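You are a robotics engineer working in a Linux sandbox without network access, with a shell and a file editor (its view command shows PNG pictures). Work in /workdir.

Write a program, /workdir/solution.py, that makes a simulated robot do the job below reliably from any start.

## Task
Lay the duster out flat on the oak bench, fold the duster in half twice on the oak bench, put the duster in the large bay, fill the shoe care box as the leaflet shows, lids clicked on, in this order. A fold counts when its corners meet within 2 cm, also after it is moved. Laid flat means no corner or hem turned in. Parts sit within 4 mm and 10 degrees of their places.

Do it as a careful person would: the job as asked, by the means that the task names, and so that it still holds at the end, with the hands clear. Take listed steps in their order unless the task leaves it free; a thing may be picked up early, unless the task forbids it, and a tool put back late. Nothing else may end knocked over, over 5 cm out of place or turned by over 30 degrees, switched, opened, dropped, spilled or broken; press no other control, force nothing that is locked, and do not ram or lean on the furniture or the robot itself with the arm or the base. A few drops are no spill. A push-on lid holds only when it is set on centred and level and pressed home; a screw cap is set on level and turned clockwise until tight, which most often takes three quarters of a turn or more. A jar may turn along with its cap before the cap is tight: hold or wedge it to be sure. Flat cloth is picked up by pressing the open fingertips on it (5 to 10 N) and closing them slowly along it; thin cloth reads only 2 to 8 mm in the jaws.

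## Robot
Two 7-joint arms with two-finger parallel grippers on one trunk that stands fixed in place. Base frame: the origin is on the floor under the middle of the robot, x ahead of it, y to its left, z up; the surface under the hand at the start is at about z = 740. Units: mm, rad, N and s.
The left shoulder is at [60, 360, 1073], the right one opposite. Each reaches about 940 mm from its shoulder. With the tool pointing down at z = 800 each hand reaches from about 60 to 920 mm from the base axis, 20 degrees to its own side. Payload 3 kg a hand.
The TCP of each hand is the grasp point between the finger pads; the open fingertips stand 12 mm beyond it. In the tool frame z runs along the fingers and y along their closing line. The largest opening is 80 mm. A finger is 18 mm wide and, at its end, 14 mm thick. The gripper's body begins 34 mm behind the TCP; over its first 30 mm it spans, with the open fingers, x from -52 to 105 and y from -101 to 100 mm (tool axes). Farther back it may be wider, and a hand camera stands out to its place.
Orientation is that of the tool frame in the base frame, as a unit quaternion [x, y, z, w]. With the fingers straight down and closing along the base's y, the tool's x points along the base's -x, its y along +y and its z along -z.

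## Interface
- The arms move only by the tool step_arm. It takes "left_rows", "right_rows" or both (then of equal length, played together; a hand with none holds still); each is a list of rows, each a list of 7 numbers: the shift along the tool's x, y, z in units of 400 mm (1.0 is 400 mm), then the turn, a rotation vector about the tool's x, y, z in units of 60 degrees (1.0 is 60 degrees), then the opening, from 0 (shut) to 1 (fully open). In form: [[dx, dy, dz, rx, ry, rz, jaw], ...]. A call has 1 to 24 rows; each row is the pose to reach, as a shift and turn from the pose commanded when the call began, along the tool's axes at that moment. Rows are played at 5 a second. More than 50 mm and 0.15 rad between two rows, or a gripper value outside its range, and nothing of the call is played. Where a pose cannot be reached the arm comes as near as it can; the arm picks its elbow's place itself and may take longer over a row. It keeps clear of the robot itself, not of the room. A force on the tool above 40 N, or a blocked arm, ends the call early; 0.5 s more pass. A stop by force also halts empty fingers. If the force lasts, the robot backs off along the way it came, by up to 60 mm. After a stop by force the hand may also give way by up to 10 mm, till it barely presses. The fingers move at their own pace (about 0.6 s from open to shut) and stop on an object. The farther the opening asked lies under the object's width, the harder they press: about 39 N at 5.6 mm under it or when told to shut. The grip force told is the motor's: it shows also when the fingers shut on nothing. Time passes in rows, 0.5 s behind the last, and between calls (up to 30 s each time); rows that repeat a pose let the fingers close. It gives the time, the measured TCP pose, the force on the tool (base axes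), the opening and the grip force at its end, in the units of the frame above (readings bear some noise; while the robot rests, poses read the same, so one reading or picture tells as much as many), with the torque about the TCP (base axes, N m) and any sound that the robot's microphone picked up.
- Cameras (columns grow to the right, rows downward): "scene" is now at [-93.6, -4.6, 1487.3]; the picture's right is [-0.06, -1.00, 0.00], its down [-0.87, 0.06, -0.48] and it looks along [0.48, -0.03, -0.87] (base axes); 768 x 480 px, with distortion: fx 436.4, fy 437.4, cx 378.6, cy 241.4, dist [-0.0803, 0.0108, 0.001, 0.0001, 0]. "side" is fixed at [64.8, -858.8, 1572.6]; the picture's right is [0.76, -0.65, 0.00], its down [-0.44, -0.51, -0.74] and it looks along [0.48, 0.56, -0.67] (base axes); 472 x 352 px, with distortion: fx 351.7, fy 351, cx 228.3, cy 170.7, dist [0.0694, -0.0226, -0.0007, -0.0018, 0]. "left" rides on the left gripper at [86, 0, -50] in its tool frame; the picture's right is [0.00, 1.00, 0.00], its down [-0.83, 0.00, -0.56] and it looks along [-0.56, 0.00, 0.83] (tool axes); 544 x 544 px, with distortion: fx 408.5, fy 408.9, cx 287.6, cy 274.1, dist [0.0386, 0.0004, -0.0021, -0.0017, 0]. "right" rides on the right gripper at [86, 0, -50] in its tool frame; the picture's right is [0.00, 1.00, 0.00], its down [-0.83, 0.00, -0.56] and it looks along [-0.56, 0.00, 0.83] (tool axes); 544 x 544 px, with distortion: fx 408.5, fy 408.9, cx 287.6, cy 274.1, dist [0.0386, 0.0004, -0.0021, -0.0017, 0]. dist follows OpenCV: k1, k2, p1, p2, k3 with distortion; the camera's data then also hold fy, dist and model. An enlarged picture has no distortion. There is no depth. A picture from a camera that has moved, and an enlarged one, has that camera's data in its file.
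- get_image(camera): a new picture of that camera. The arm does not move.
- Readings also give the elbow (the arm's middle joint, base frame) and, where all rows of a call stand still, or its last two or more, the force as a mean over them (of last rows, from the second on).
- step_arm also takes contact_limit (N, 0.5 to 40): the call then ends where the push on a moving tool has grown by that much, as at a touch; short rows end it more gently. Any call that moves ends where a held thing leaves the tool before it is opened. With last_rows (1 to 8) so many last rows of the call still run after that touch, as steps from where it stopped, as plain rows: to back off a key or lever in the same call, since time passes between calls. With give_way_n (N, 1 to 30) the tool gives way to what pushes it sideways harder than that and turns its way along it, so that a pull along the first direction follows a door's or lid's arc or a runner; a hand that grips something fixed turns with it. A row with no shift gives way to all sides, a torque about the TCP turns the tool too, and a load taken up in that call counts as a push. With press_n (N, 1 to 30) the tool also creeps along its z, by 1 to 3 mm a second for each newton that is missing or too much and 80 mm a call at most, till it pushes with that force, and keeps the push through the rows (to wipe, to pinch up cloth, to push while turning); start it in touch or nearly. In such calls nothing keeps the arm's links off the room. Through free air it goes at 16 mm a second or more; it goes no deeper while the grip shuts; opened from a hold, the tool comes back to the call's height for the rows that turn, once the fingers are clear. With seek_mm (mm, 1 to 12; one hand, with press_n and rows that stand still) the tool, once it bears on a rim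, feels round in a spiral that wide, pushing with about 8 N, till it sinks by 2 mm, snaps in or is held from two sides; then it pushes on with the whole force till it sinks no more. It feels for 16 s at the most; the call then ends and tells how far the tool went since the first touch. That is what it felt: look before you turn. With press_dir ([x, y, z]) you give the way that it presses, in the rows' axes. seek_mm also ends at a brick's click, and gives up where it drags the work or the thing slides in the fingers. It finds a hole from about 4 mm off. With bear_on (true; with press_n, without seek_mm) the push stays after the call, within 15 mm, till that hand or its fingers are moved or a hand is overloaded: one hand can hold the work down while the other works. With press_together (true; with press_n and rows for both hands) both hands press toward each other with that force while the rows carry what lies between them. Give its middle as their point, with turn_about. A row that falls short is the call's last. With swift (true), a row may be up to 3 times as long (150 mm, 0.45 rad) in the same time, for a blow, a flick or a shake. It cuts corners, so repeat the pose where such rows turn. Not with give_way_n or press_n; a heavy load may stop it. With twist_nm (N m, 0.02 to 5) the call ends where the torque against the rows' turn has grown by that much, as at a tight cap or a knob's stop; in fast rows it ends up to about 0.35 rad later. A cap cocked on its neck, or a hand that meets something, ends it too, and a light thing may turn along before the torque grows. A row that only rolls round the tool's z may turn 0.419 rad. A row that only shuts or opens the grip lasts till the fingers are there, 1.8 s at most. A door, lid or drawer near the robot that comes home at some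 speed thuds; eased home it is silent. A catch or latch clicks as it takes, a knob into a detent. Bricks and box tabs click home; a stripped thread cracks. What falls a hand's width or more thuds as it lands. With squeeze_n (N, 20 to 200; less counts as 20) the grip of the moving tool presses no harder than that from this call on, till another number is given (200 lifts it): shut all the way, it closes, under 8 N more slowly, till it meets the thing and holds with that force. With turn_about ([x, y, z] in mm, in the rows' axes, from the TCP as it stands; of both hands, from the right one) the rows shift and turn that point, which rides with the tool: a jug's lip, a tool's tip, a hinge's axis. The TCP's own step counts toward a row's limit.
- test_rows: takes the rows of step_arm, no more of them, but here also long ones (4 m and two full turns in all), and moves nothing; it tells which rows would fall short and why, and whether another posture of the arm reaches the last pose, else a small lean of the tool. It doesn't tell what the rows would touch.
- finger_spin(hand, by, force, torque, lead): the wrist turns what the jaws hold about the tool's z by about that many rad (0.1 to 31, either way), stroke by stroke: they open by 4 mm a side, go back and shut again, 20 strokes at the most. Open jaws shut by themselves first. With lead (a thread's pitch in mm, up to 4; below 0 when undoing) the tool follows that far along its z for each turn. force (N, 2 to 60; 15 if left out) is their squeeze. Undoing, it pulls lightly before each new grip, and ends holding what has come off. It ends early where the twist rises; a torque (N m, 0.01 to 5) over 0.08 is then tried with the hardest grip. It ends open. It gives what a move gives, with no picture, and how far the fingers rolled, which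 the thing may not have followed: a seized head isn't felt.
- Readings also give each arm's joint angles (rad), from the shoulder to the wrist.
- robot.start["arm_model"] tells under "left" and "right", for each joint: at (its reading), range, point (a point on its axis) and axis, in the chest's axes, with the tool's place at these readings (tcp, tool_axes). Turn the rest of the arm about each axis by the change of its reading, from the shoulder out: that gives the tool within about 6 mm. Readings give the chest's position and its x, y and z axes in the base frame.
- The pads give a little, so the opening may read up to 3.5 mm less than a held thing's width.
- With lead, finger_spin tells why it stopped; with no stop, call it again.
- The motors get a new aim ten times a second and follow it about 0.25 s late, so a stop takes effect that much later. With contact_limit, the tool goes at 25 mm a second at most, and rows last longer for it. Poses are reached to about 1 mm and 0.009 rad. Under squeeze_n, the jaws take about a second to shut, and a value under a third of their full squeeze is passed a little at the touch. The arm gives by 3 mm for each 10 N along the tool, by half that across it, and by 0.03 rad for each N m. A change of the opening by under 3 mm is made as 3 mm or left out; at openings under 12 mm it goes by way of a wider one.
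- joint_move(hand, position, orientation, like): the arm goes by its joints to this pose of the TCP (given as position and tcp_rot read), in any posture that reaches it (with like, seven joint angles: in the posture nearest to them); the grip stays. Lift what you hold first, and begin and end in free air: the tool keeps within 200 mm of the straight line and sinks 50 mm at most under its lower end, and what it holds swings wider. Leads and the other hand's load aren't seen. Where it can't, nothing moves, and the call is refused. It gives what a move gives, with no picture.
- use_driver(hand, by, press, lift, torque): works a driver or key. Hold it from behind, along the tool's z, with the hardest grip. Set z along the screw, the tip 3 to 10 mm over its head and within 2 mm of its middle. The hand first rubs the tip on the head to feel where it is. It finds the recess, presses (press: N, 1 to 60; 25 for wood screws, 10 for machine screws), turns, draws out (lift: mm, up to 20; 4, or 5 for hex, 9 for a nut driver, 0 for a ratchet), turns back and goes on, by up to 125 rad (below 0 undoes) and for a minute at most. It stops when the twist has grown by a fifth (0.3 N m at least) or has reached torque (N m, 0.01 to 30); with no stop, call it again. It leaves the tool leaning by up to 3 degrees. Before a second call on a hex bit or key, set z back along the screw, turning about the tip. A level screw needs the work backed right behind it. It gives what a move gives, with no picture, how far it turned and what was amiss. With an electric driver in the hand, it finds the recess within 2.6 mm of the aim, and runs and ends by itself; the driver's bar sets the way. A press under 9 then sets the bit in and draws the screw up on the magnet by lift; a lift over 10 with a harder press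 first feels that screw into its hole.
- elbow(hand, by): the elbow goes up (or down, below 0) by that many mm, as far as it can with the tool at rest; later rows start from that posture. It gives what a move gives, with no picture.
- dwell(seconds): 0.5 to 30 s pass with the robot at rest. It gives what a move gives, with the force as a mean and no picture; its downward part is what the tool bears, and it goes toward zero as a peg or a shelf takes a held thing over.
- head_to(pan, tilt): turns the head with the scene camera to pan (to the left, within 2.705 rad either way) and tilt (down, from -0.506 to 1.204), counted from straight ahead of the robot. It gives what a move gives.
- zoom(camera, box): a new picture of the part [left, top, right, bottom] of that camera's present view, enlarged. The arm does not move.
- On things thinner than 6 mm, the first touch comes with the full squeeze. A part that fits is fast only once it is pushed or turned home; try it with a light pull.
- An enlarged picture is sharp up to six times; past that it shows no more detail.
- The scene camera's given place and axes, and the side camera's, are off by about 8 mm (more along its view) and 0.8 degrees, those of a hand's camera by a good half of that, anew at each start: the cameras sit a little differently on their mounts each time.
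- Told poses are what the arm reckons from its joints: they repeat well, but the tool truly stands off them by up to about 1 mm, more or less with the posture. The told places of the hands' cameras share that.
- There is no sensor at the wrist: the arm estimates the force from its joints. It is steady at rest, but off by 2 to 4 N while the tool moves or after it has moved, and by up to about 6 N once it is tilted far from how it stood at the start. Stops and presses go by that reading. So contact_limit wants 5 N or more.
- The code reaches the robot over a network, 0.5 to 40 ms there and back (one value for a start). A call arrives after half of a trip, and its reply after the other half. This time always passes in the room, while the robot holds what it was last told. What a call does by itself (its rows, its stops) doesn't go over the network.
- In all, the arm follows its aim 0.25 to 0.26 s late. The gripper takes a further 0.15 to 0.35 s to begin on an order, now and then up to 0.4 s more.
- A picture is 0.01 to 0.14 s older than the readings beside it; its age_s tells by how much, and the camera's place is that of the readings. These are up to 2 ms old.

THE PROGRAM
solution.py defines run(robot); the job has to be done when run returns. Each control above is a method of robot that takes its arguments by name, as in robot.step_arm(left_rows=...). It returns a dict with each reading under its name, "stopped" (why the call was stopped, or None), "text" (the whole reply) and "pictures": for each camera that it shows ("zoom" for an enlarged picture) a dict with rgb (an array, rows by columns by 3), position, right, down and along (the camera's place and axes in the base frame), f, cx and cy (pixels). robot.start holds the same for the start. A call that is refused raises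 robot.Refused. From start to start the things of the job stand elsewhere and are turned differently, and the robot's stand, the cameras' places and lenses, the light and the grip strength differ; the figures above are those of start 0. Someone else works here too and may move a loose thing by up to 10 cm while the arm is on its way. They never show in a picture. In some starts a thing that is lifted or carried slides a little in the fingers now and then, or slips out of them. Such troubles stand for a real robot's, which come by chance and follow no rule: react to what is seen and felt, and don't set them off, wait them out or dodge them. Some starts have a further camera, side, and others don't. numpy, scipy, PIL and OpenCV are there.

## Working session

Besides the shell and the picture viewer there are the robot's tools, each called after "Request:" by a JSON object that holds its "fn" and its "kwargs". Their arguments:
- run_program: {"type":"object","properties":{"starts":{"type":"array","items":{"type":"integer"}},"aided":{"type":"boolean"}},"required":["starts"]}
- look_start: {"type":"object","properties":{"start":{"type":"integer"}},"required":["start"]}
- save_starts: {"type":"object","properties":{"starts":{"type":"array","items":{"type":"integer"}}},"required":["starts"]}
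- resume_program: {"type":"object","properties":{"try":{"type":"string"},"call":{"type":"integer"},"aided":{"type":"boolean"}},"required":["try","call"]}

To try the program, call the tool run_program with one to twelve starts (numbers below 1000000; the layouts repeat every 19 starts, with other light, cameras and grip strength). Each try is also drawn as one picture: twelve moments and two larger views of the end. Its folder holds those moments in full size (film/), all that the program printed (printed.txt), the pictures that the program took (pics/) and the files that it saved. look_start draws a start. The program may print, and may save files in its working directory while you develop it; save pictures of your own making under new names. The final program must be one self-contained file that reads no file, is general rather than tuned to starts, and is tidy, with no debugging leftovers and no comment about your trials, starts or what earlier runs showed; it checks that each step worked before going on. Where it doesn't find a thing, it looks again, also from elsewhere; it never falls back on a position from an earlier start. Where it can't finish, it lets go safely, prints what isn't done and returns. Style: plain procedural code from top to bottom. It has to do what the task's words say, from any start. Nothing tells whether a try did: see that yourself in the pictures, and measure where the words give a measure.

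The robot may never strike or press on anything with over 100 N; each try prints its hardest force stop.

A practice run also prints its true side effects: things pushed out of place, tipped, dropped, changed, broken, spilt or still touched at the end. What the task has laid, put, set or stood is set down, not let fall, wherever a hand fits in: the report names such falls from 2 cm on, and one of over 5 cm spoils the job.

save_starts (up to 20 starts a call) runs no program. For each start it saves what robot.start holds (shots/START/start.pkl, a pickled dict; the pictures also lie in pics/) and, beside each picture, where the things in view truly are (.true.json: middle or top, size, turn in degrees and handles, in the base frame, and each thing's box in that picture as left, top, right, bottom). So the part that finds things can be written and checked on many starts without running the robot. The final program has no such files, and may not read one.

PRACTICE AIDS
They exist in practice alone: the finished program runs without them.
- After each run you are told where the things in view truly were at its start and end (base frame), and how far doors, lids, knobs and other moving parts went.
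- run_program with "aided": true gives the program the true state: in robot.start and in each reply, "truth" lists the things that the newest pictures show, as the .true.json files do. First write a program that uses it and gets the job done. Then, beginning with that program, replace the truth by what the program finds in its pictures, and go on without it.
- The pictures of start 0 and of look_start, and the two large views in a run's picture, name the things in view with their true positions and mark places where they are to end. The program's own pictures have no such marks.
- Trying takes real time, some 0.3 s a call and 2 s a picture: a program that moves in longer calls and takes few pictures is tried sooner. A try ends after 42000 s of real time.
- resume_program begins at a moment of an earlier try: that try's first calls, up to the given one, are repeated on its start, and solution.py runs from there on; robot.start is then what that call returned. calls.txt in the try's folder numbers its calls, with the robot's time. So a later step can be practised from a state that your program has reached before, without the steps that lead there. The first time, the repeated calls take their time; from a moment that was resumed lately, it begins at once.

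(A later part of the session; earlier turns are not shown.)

```bash
cd /workdir; cat src/c_find.py
```

```text
# ---------------------------------------------------------------- the things

# The box in its own frame: x runs from the large bay to the trough, z counts from the bench.
WELLS = np.array([[72, y, 16] for y in (66, 0, -66)], float)
HOLES = np.array([[134, y, 36] for y in (83, -83)], float)
TROUGH = np.array([134, 0, 8], float)
BAY = np.array([-62, 0, 8], float)
TRAY, TRAY_FLOOR = (240, 300), 5
BOX_RIM = frame(-160, 160, -105, 105, 36, 40)
WELL = ring(26.6, 0)
HOLE = np.vstack([ring(16.8, 0), ring(7.4, 0)])

# A part's pose is that of the middle of its top. The fingers open to 'jaw', reach 'depth' down from the top and
# shut on 'width'. 'carried' and 'seated' are the top's height over the bench on its way and in the box.
# A part looks the same after a turn by 'period'. A fallen dauber's pose is that of its head, facing from its stem.
PARTS = {
    'tin': SimpleNamespace(height=21, width=51, jaw=63, depth=10, carried=67, seated=29, period=0,
                           edges=np.vstack([ring(23.3, 0), ring(25.1, 0)])),
    'lid': SimpleNamespace(height=10, width=55, jaw=67, depth=8, carried=64, seated=31.5, period=0,
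                           edges=np.vstack([ring(18.3, 0), ring(21, 0), ring(27.3, 0)])),
    'brush': SimpleNamespace(height=37, width=38, jaw=52, depth=13, carried=83, seated=45, period=180, edges=np.vstack(
        [stroke((-53, y, -3), (53, y, -3), 20) for y in (-18.5, 18.5)]
        + [stroke((x, -13, -3), (x, 13, -3), 12) for x in (-59, 59)])),
    'dauber': SimpleNamespace(height=90, width=26, jaw=42, depth=22, carried=136, seated=98, period=0, edges=np.vstack(
        [ring(13.2, 0)] + [stroke((0, y, -2), (0, y, -10), 4) for y in (-13.3, 13.3)]
        + [stroke((0, y, -21), (0, y, -28), 4) for y in (-13.1, 13.1)]
        + [stroke((0, y, -44), (0, y, -60), 8) for y in (-6.8, 6.8)])),
    'fallen dauber': SimpleNamespace(height=26, width=26, jaw=42, depth=20, carried=72, period=360, edges=np.vstack(
        [stroke((8, y, -13), (-19, y, -14), 8) for y in (-13.4, 13.4)]
        + [stroke((-26, y, -15), (-77, y, -19), 12) for y in (-7.2, 7.2)]
        + [stroke((x, -6, -0.7), (x, 6, -0.7), 4) for x in (10, -9)])),
}


def from_box(points):
    """Points in the box's own frame."""
    return placed(np.reshape(points, (-1, 3)) - now.box[:3], [0, 0, 0, -now.box[3]]).reshape(np.shape(points))


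def home(name):
    """The pose in the box that a part of a kind and a colour is to have."""
    kind, colour = name
    place = TROUGH if kind == 'brush' else (now.holes if kind == 'dauber' else now.wells)[colour]
    return np.r_[placed(at(place, PARTS[kind].seated), now.box)[0], now.box[3] + 90]


def box_marks():
    """The round edges that the box shows as it is filled by now, each with its place in the box."""
    wells = {tuple(p[:2]): (WELL, p) for p in WELLS}
    for kind, colour in now.stowed:
        if kind in ('tin', 'lid'):
            p = now.wells[colour]
            wells[tuple(p[:2])] = (PARTS[kind].edges, at(p, PARTS[kind].seated))
    return list(wells.values()) + [(HOLE, p) for p in HOLES]


def box_edges():
    return np.vstack([model + [*p, 0, 0, 0] for model, p in box_marks()])


def floor_at(p):
    """How high above the bench a part at this place stands."""
    if (np.abs(from_box(p[:3]))[:2] < [160, 105]).all():
        return WELLS[0, 2]
    return TRAY_FLOOR * (cv2.pointPolygonTest(now.tray[:, :2].astype(np.float32), (float(p[0]), float(p[1])), False) > 0)


def at_height(pic, pose, z):
    """The pose at another height that looks the same from the camera."""
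    return np.r_[pose[:3] + (pose[:3] - pic['at']) * (z - pose[2]) / (pose[2] - pic['at'][2]), pose[3]]


def brush_likeness(pic, poses):
    """How much the picture shows a wooden back over black bristles at each pose."""
    back = tones_at(pic, placed(plane(-48, 49, -8, 9, 0, 16).reshape(-1, 3), poses))
    sides = frame(-50, 50, -13, 13, -29, 5)
    points = placed(sides[:, :3], poses)
    shown = np.maximum((placed(np.cross(sides[:, 3:], UP), poses, 0) * (pic['at'] - points)).sum(-1), 0) ** 2
    black = (shown * (tones_at(pic, points)[..., 0] < -1.2)).sum(-1) / (shown.sum(-1) + 1e-6)
    return black * ((back[..., 0] > -0.9) & (back[..., 1] > -0.08)).mean(-1)


def fallen_likeness(pic, poses):
    """How much the picture shows a black or cream head on a wooden stem at each pose."""
    head = tones_at(pic, placed(plane(-4, 7, -6, 7, -1, 4).reshape(-1, 3), poses))
    stem = tones_at(pic, placed(stroke((-24, 0, -8), (-76, 0, -12), 8)[:, :3], poses))
    return (head[..., 1] + 0.5 * head[..., 2] < -0.13).mean(-1) * (stem[..., 1] + 0.5 * stem[..., 2] > -0.05).mean(-1)


def spot(pic, kind, centre, reach, floor):
    """Likely poses of a kind of part that stands on a floor near a place, best first, with their agreement."""
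    part, k = PARTS[kind], pixels_per_mm(pic, centre)
    step = 3.0 if part.period else 2.0
    poses = grid([*centre[:2], BENCH + floor + part.height, 0], [reach, reach, 0, part.period / 2], [step, step, 1, 6])[:, :, 0]
    if kind == 'dauber':
        poses[..., 3] = np.degrees(np.arctan2(poses[..., 1] - pic['at'][1], poses[..., 0] - pic['at'][0]))
    scores = agreement(pic, part.edges[::2], poses, max(1.0, 0.45 * step * k))
    if part.period:
        likely = scores >= np.partition(scores.ravel(), -20000)[-20000]
        scores[likely] *= (brush_likeness if kind == 'brush' else fallen_likeness)(pic, poses[likely])
        scores[~likely] = 0
    best = np.argwhere(scores == ndimage.maximum_filter(scores, (5, 5, 5)))
    fits = [fit(pic, part.edges, poses[tuple(i)], (2, 2, 0, min(4, part.period)))
            for i in sorted(best, key=lambda i: -scores[tuple(i)])[:12] if scores[tuple(i)] >= 0.6 * scores.max()]
    found = []
    for pose, score in sorted(fits, key=lambda f: -f[1]):
        if kind == 'tin' and fit(pic, PARTS['lid'].edges, at_height(pic, pose, pose[2] - 11), (6, 6, 0, 0))[1] > score:
            continue
        if all(apart(pose, other) > 0.8 * part.width for other, _ in found):
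            found.append((pose, score))
    return found


def spot_box(pic, centre, reach):
    """The box's pose, from its three wells and two holes, and its agreement."""
    blur = max(1.0, pixels_per_mm(pic, centre))
    places = grid([*centre[:2], BENCH, 0], [reach, reach, 0, 0], [2, 2, 1, 1])[:, :, 0, 0]
    maps = [(agreement(pic, model[::len(model) // 32], places + [0, 0, p[2], 0], blur).astype(np.float32), p)
            for model, p in box_marks()]
    best = (-np.inf, None)
    for yaw in range(-180, 180, 2):
        total = 0
        for scores, p in maps:
            dx, dy, _ = placed(p - WELLS[1], [0, 0, 0, yaw])[0] / 2
            total = total + cv2.warpAffine(scores, np.float32([[1, 0, -dy], [0, 1, -dx]]), scores.shape[::-1])
        if total.max() > best[0]:
            best = (total.max(), np.r_[places.reshape(-1, 4)[total.argmax(), :3] - WELLS[1, 0] * unit(yaw), yaw])
    return fit(pic, box_edges(), best[1], (5, 5, 0, 2))


def find_box():
    """Notes anew where the box stands, unless that is where it stood."""
    for pic in views(now.box, 260):
        box, score = fit(pic, box_edges(), now.box, (4, 4, 0, 2))
        if score < 0.5:
            note_keep('b', pic)
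            box, score = max((box, score), spot_box(pic, now.box, 220), key=lambda found: found[1])
        if score < 0.55 or apart(box, now.box) > 2: note('box?', box - now.box, score)
        if score > 0.35:
            now.box = box if apart(box, now.box) > 3 or abs(box[3] - now.box[3]) > 1.5 else now.box
            return
    raise Stuck('the box is not in sight')


def shade(pic, pose, radius):
    """The tones of a round patch of a thing's top."""
    return np.median(tones_at(pic, placed(np.vstack([ring(radius, 0), ring(radius / 2, 0)])[:, :3], pose)), axis=0)


def colour_names(shades):
    """Names for two or three things of one kind, of which one is black, one cream and the third brown."""
    order = list(range(len(shades)))
    names = {order.pop(int(np.argmax([s[1] for s in shades]))): 'brown'} if len(shades) == 3 else {}
    names.update(zip(sorted(order, key=lambda i: shades[i][0]), ('black', 'cream')))
    return [names[i] for i in range(len(shades))]


def colour_of(pic, kind, pose):
    bright, red, yellow = shade(pic, pose, 0.3 * PARTS[kind].width)
    return 'brown' if kind == 'brush' or red + 0.5 * yellow > -0.13 else 'cream' if bright > 0.22 else 'black'


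def largest_patch(mask):
    labels, count = ndimage.label(mask)
    return labels == 1 + np.bincount(labels.ravel(), minlength=count + 2)[1:].argmax()


def find_tray():
    """Points along the rim of the green tray."""
    points = plane(300, 950, -50, 750, BENCH + 10, 2)
    bright, red, yellow = np.moveaxis(ndimage.median_filter(tones_at(now.view, points), (3, 3, 1)), -1, 0)
    greens = [largest_patch(ndimage.binary_opening((red < -least) & (yellow - red > least / 2) & (bright > -1.2)))
              for least in (0.15, 0.11, 0.08, 0.05)]
    shapes = [cv2.minAreaRect(points[green][:, :2].astype(np.float32)) for green in greens if green.sum() > 3500]
    if not shapes:
        raise Stuck('the tray is not in sight')
    (x, y), (a, b), yaw = min(shapes, key=lambda shape: np.abs(np.sort(shape[1]) - TRAY).sum())
    return placed(frame(2 - a / 2, a / 2 - 2, 2 - b / 2, b / 2 - 2, 12, 50)[:, :3], [x, y, BENCH, yaw])


def find_edge():
    """How far ahead the bench begins: where the oak ends on the way from the tray to the robot."""
    points = plane(120, now.tray[:, 0].mean(), -220, 160, BENCH, 2)
    bright, red, yellow = np.moveaxis(tones_at(now.view, points), -1, 0)
    oak = ((bright > -0.45) & (red > -0.1) & (yellow > -0.2)).mean(1)
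    rise = np.convolve(oak, np.r_[np.ones(5), -np.ones(5)] / 5, 'valid')
    edges = np.flatnonzero((rise > 0.5) & (rise == ndimage.maximum_filter1d(rise, 11)))
    if not len(edges):
        raise Stuck("the bench's edge is not in sight")
    return points[edges[-1] + 5, 0, 0]


def find_leaflet():
    """The front of the white leaflet's foot, half way along it."""
    points = plane(now.edge + 280, now.edge + 700, -560, 460, BENCH, 2)
    bright, red, yellow = np.moveaxis(ndimage.median_filter(tones_at(now.view, points), (3, 3, 1)), -1, 0)
    white = (bright > -0.7) & (red + yellow < -0.2) & (yellow - red < 0.04)
    white = largest_patch(ndimage.binary_opening(ndimage.binary_closing(white, iterations=2), iterations=3))
    columns = np.flatnonzero(white.sum(0) > 10)
    if len(columns) < 100:
        raise Stuck('the leaflet is not in sight')
    foot = points[white.argmax(0)[columns], columns]
    return np.array([np.percentile(foot[:, 0], 10) - 2, foot[:, 1].mean(), BENCH])


def solve_mount(pics, marks, seen, loose):
    """The camera's mount, and the marks' places (trusted to 'loose' mm), that best explain where they were seen."""
    def misses(x):
        moved = marks + x[6:].reshape(-1, 3)
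        cameras = [aligned(pic, x[:6]) for pic in pics]
        errors = [(project(cameras[i], moved[j]) - uv) / pixels_per_mm(cameras[i], moved[j]) for i, j, uv in seen]
        return np.r_[np.ravel(errors) / 0.2, x[:3] / 8, x[3:6] / 0.015, (moved - marks).ravel() / np.tile([loose, loose, 0.3], len(marks))]

    scale = np.r_[1, 1, 1, 0.003, 0.003, 0.003, np.ones(marks.size)]
    result = least_squares(misses, np.zeros(6 + marks.size), loss='soft_l1', x_scale=scale)
    note('mount', result.x[:3], np.degrees(result.x[3:6]) * 10, len(seen), 'err', 20 * np.abs(result.fun[:2 * len(seen)]).mean())
    return result.x[:6], marks + result.x[6:].reshape(-1, 3)


def sightings(pics, marks, models, reach, least=0.5):
    """(picture, mark, pixel) for each round mark that a picture shows near where it is expected."""
    seen = []
    for i, pic in enumerate(pics):
        for j, (mark, model) in enumerate(zip(marks, models)):
            if in_view(pic, model[:, :3] + mark).mean() > 0.8:
                pose, score = fit(pic, model, np.r_[mark, 0], (reach, reach, 0, 0))
                if score > least:
                    seen.append((i, j, project(pic, pose[:3])))
    return seen


def calibrate(hand, pics, marks, models):
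    """Sets a hand camera's mount from its views of round marks, and gives the marks' true places."""
    shifts = grid([0, 0, 0, 0], [50, 50, 0, 0], [2, 2, 1, 1]).reshape(-1, 4)
    whole = np.vstack([model[::2] + [*mark, 0, 0, 0] for mark, model in zip(marks, models)])
    marks = marks + shifts[agreement(pics[0], whole, shifts, 2.0).argmax(), :3]
    for reach, least in ((16, 0.27), (5, 0.4), (2, 0.5)):
        seen = sightings([aligned(pic, now.mount[hand]) for pic in pics], marks, models, reach, least)
        if len({i for i, _, _ in seen}) < 3 or len(seen) < 10:
            raise Stuck('the %s camera does not show enough to be calibrated' % hand)
        now.mount[hand], marks = solve_mount(pics, marks, seen, 10)
    return marks


def find_parts(pic, kind, count, centre):
    found = spot(pic, kind, centre, 190, TRAY_FLOOR)
    note('spot', kind, [int(100 * s) for _, s in found[:count + 1]])
    if len(found) < count or found[count - 1][1] < 0.35:
        raise Stuck('not every %s is in sight' % kind)
    return [pose for pose, _ in found[:count]]


def look_at_bench():
    """Notes anew where the tray, the leaflet and the box stand."""
    now.view = picture('scene')
    now.tray, now.leaflet = find_tray(), find_leaflet()
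    find_box()


def find_part(name):
    """Looks all round the place where a part was last; a dauber may be found standing or fallen."""
    colour, last = name[1], now.parts.pop(name)
    kinds = ('dauber', 'fallen dauber') if 'dauber' in name[0] else name[:1]
    for pic in views(last, 210):
        found = [(score, kind, pose) for kind in kinds for pose, score in spot(pic, kind, last, 150, floor_at(last))
                 if score > (0.3 if kind == 'fallen dauber' else 0.47) and colour_of(pic, kind, pose) == colour]
        note('search', name, last, found, [truth(kind, pose) for _, kind, pose in found[:1]])
        note_keep('p', dict(pic, last=last, colour=colour))
        if found:
            _, kind, pose = max(found, key=lambda one: one[0])
            now.parts[kind, colour] = at_height(pic, pose, BENCH + floor_at(pose) + PARTS[kind].height)
            return
    raise Stuck('the %s %s is not in sight' % name[::-1])


def look_around():
    """Notes anew where everything stands that someone may have moved."""
    park(*HANDS)
    look_at_bench()
    pic = close_up(now.tray.mean(0), 200)
    for name, pose in list(now.parts.items()):
        pose, score = fit(pic, PARTS[name[0]].edges, pose, (2, 2, 0, 0))
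        if score < 0.47 or colour_of(pic, name[0], pose) != name[1]:
            note('doubt', name, score, shade(pic, pose, 10))
            find_part(name)


def survey(pan, tilt):
    """Calibrates the three cameras on the tins, the lids and the box, and notes where everything stands."""
    park(*HANDS)
    now.reading = now.robot.head_to(pan=pan, tilt=tilt)
< truncated lines 294-310 >
...+ height), facing(heading), 80)] for hand in HANDS})
        for hand in HANDS:
            pics[hand].append(picture(hand))
    for hand in HANDS:
        marks[hand] = calibrate(hand, pics[hand], marks[hand], models[hand])
    park(*HANDS)
    seen = [(int(j >= 6), j, project(views[int(j >= 6)], mark)) for j, mark in enumerate(rough)]
    seen[6:] = [(1, 6 + j, uv) for _, j, uv in sightings(views[1:], rough[6:], models['right'], 2)]
    now.mount['scene'], _ = solve_mount(views, np.vstack([marks[hand] for hand in HANDS]), seen, 0.7)

    now.view = picture('scene')
    now.tray = find_tray()
    now.edge = find_edge()
    now.leaflet = find_leaflet()
    now.duster = np.array([now.edge + 200, now.leaflet[1], BENCH])
    shades = {hand: [] for hand in HANDS}
    for hand in HANDS:
        for j, mark in enumerate(marks[hand]):
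            looks = [aligned(pic, now.mount[hand]) for pic in pics[hand][:2] + pics[hand][-1:]]
            shades[hand].append(min((shade(pic, np.r_[mark, 0], 14) for pic in looks if in_view(pic, mark, 30)),
                                    key=lambda s: s[0]))
    yaw = bearing(marks['right'][3] - marks['right'][4]) - 90
    now.box = np.r_[at(marks['right'].mean(0) - placed(np.vstack([WELLS, HOLES]), [0, 0, 0, yaw]).mean(0), BENCH), yaw]
    now.wells = dict(zip(colour_names(shades['right'][:3]), WELLS))
    now.holes = dict(zip(colour_names(shades['right'][3:]), HOLES))
    now.parts = {}
    for kind, some in (('tin', slice(0, 3)), ('lid', slice(3, 6))):
        for colour, mark in zip(colour_names(shades['left'][some]), marks['left'][some]):
            now.parts[kind, colour] = np.r_[mark, 0]
    view = close_up(now.tray.mean(0), 200)
    now.parts['brush', 'brown'] = find_parts(view, 'brush', 1, now.tray.mean(0))[0]
    daubers = find_parts(view, 'dauber', 2, now.tray.mean(0))
    for colour, pose in zip(colour_names([shade(view, pose, 9) for pose in daubers]), daubers):
        now.parts['dauber', colour] = pose
    note('found', now.box, list(now.wells), list(now.holes), {k: v.round(1).tolist() for k, v in now.parts.items()})
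```

```bash
cd /workdir
cp src/d_work.py dev/d_work_064.py.txt; cat runs/064_start401/log.txt | cut -c1-220 | tail -22; echo; cat runs/064_start411/log.txt | cut -c1-260 | tail -32; cat tmp/f1.py
```

```text
0|0 clock 64417.0
5|3 spot tin [79,78,64]
5|3 spot lid [79,77,76]
5|3 box [671.0,-274.5,740.0,-8.2] 0.71
23|20 mount [-3.5,4.2,2.6] [-0.57,2.8,2.6] 29 err 9.2
23|20 mount [-3.6,4.2,2.6] [-0.60,2.9,2.5] 29 err 9.1
23|20 mount [0.95,-0.84,7.0] [-1.6,-2.0,-1.0] 26 err 22.6
23|20 mount [0.86,-0.67,7.7] [-0.91,-2.1,-0.03] 26 err 15.9
25|32 untwisted left [-0.08,-0.27,0.03,2.3,0.01,1.1,-0.06]
25|32 mount [-2.5,-1.4,12.2] [1.3,-1.2,-6.1] 11 err 2.5
27|32 spot brush [57]
27|32 spot dauber [66,66]
27|32 found [677.4,-266.7,740.0,-7.4] [black,brown,cream] [black,cream] {('tin', 'black'): [558.2, 291.4, 766.0, 0.0], ('tin', 'brown'): [559.1, 441.0, 766.0, 0.0], ('tin', 'cream'): [558.5, 366.2, 765.7, 0.0], ('lid', '
31|44 corner tip [9.9,129.3,102.1,145.3] [1.8,134.9] [597.2,-16.5,761.7] true-est [c0[7,-11,-5]]
34|49 pinched [[left,[590.9,-8.7,755.2],1.5]]
36|50   TEXT stopped in row 3 (left hand): the held thing left the tool; the commanded pose is now the measured one
36|50   miss left [-30.0,-155.9,-34.2] 1.2
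36|50 PRINT Stopped the duster slipped or caught
36|50 END real 302.8

74|111 untwisted right [-0.04,-0.26,-0.01,2.3,0.00,1.1,-0.04]
77|111 FOLD1 L[-7,3,12] R[6,2,0][741,741] [[145,296,152,297],8,0]
80|119 slide from 754.7 2.9 -90.0
84|129 untwisted right [-0.02,-0.27,-0.03,2.3,-0.01,1.1,-0.04]
87|129 FOLD1 L[3,7,12] R[2,-5,0][741,741] [[296,148,304,148],7,0]
87|129 M 11 6 true-est 0.77
90|135   TEXT stopped in row 5 (right hand): the force on the tool passed its limit at 40 N (the readings are from after the stop); the commanded pose is now the measured one
90|135 pressing [[755.7,1.7],[757.0,0.40]]
91|136   TEXT the right forearm leant on something, up to 6 N / stopped in row 2 (right hand): the force on the tool passed its limit at 40 N (the readings are from after the stop); the commanded pose is now the measured one
92|136 closed1 [T[-129,-20,13],3[-128,-26,1],2[128,-22,1],B[127,-28,2]]
93|137   TEXT the right forearm leant on something, up to 7 N
94|139   TEXT the right forearm leant on something, up to 10 N
95|139 closed2 [T[-111,-30,13],3[-111,-36,1],2[120,-22,1],B[116,-29,2]]
95|139 pinched [[left,[429.3,-70.4,767.9],3.1],[right,[429.0,-171.9,767.6],3.7]]
96|140   TEXT stopped in row 1 (left hand): the arm was blocked (arm near the other arm); the commanded pose is now the measured one
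99|145 hang [T[-7,-18,45],3[6,-29,41],2[12,-18,36],B[34,-35,55]]
99|145 [3.0,3.7]
101|150 landed2 [T[114,-25,1],3[119,-25,2],2[128,-14,5],B[115,-30,4]]
105|159 untwisted left [-0.06,-0.27,0.01,2.3,0.00,1.1,-0.04]
108|159 SPREAD 21/21[[-6,0,-1],[-4,-5,2],[8,11,3]] z742 [[154,154,166,147],10,183]
111|166 slide from 756.3 6.6 -117.0
115|176 untwisted right [-0.07,-0.27,0.03,2.3,0.01,1.1,-0.05]
118|176 SPREAD 20/20[[-6,-2,-1],[-4,-6,3],[8,11,3]] z742 [[148,160,162,154],10,66]
120|178 spine [0.87,1.9,0.00] 2.3
123|182 pinched [[right,[523.4,-309.1,759.1],0.00]]
126|186 spine [1.8,4.0,0.00] 2.3
129|190 pinched [[right,[528.4,-302.8,760.4],3.6]]
132|192 place 57 score 0.27 moved [2.4,-1.6,0.00,0.06] true-est [-2.7,1.8]
137|199 bay SPREAD 33/33[[-6,-1,-2],[-16,-19,3],[4,7,4]] z751 [-79.8,-100.7] [105.1,96.2]
139|200 bay SPREAD 33/33[[-6,-1,-2],[-16,-19,3],[4,7,4]] z751 [-78.7,-101.3] [104.7,95.9]
141|202 bay SPREAD 33/33[[-6,-1,-2],[-16,-19,3],[4,7,4]] z751 [-77.9,-84.5] [85.2,76.1]
141|202 END real 1693.2
import re, glob, sys, json
for r in sys.argv[1:]:
  for d in sorted(glob.glob('/workdir/runs/%s_start*' % r)):
    t = open(d + '/log.txt').read()
    c = re.findall(r'corner (left|right) (\[[^]]*\]) true-est \[c(\d)(\[[^]]*\])', t)
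    f = re.findall(r'FOLD1 L(\[[^]]*\]) R(\[[^]]*\])(\[[^]]*\]) (.*)', t)
    o = re.findall(r'OPEN [\d.]+ (\[\[.*?\]\]) \[\[.*\],(\d+),(-?\d+)\]', t)
    g = re.findall(r'guess \w+ (\S+)', t)
    s = re.findall(r'SPREAD (\d+)', t)
    if not f: continue
    print(d[-3:], 'yaw', o[-1][2], ' '.join('c%s%s' % (k, e) for h, p, k, e in c), 'g', [x if x == 'None' else [round(v) for v in json.loads(x)[:2]] for x in g], 'L', f[0][0], 'R', f[0][1], 'S', s[:1])
```

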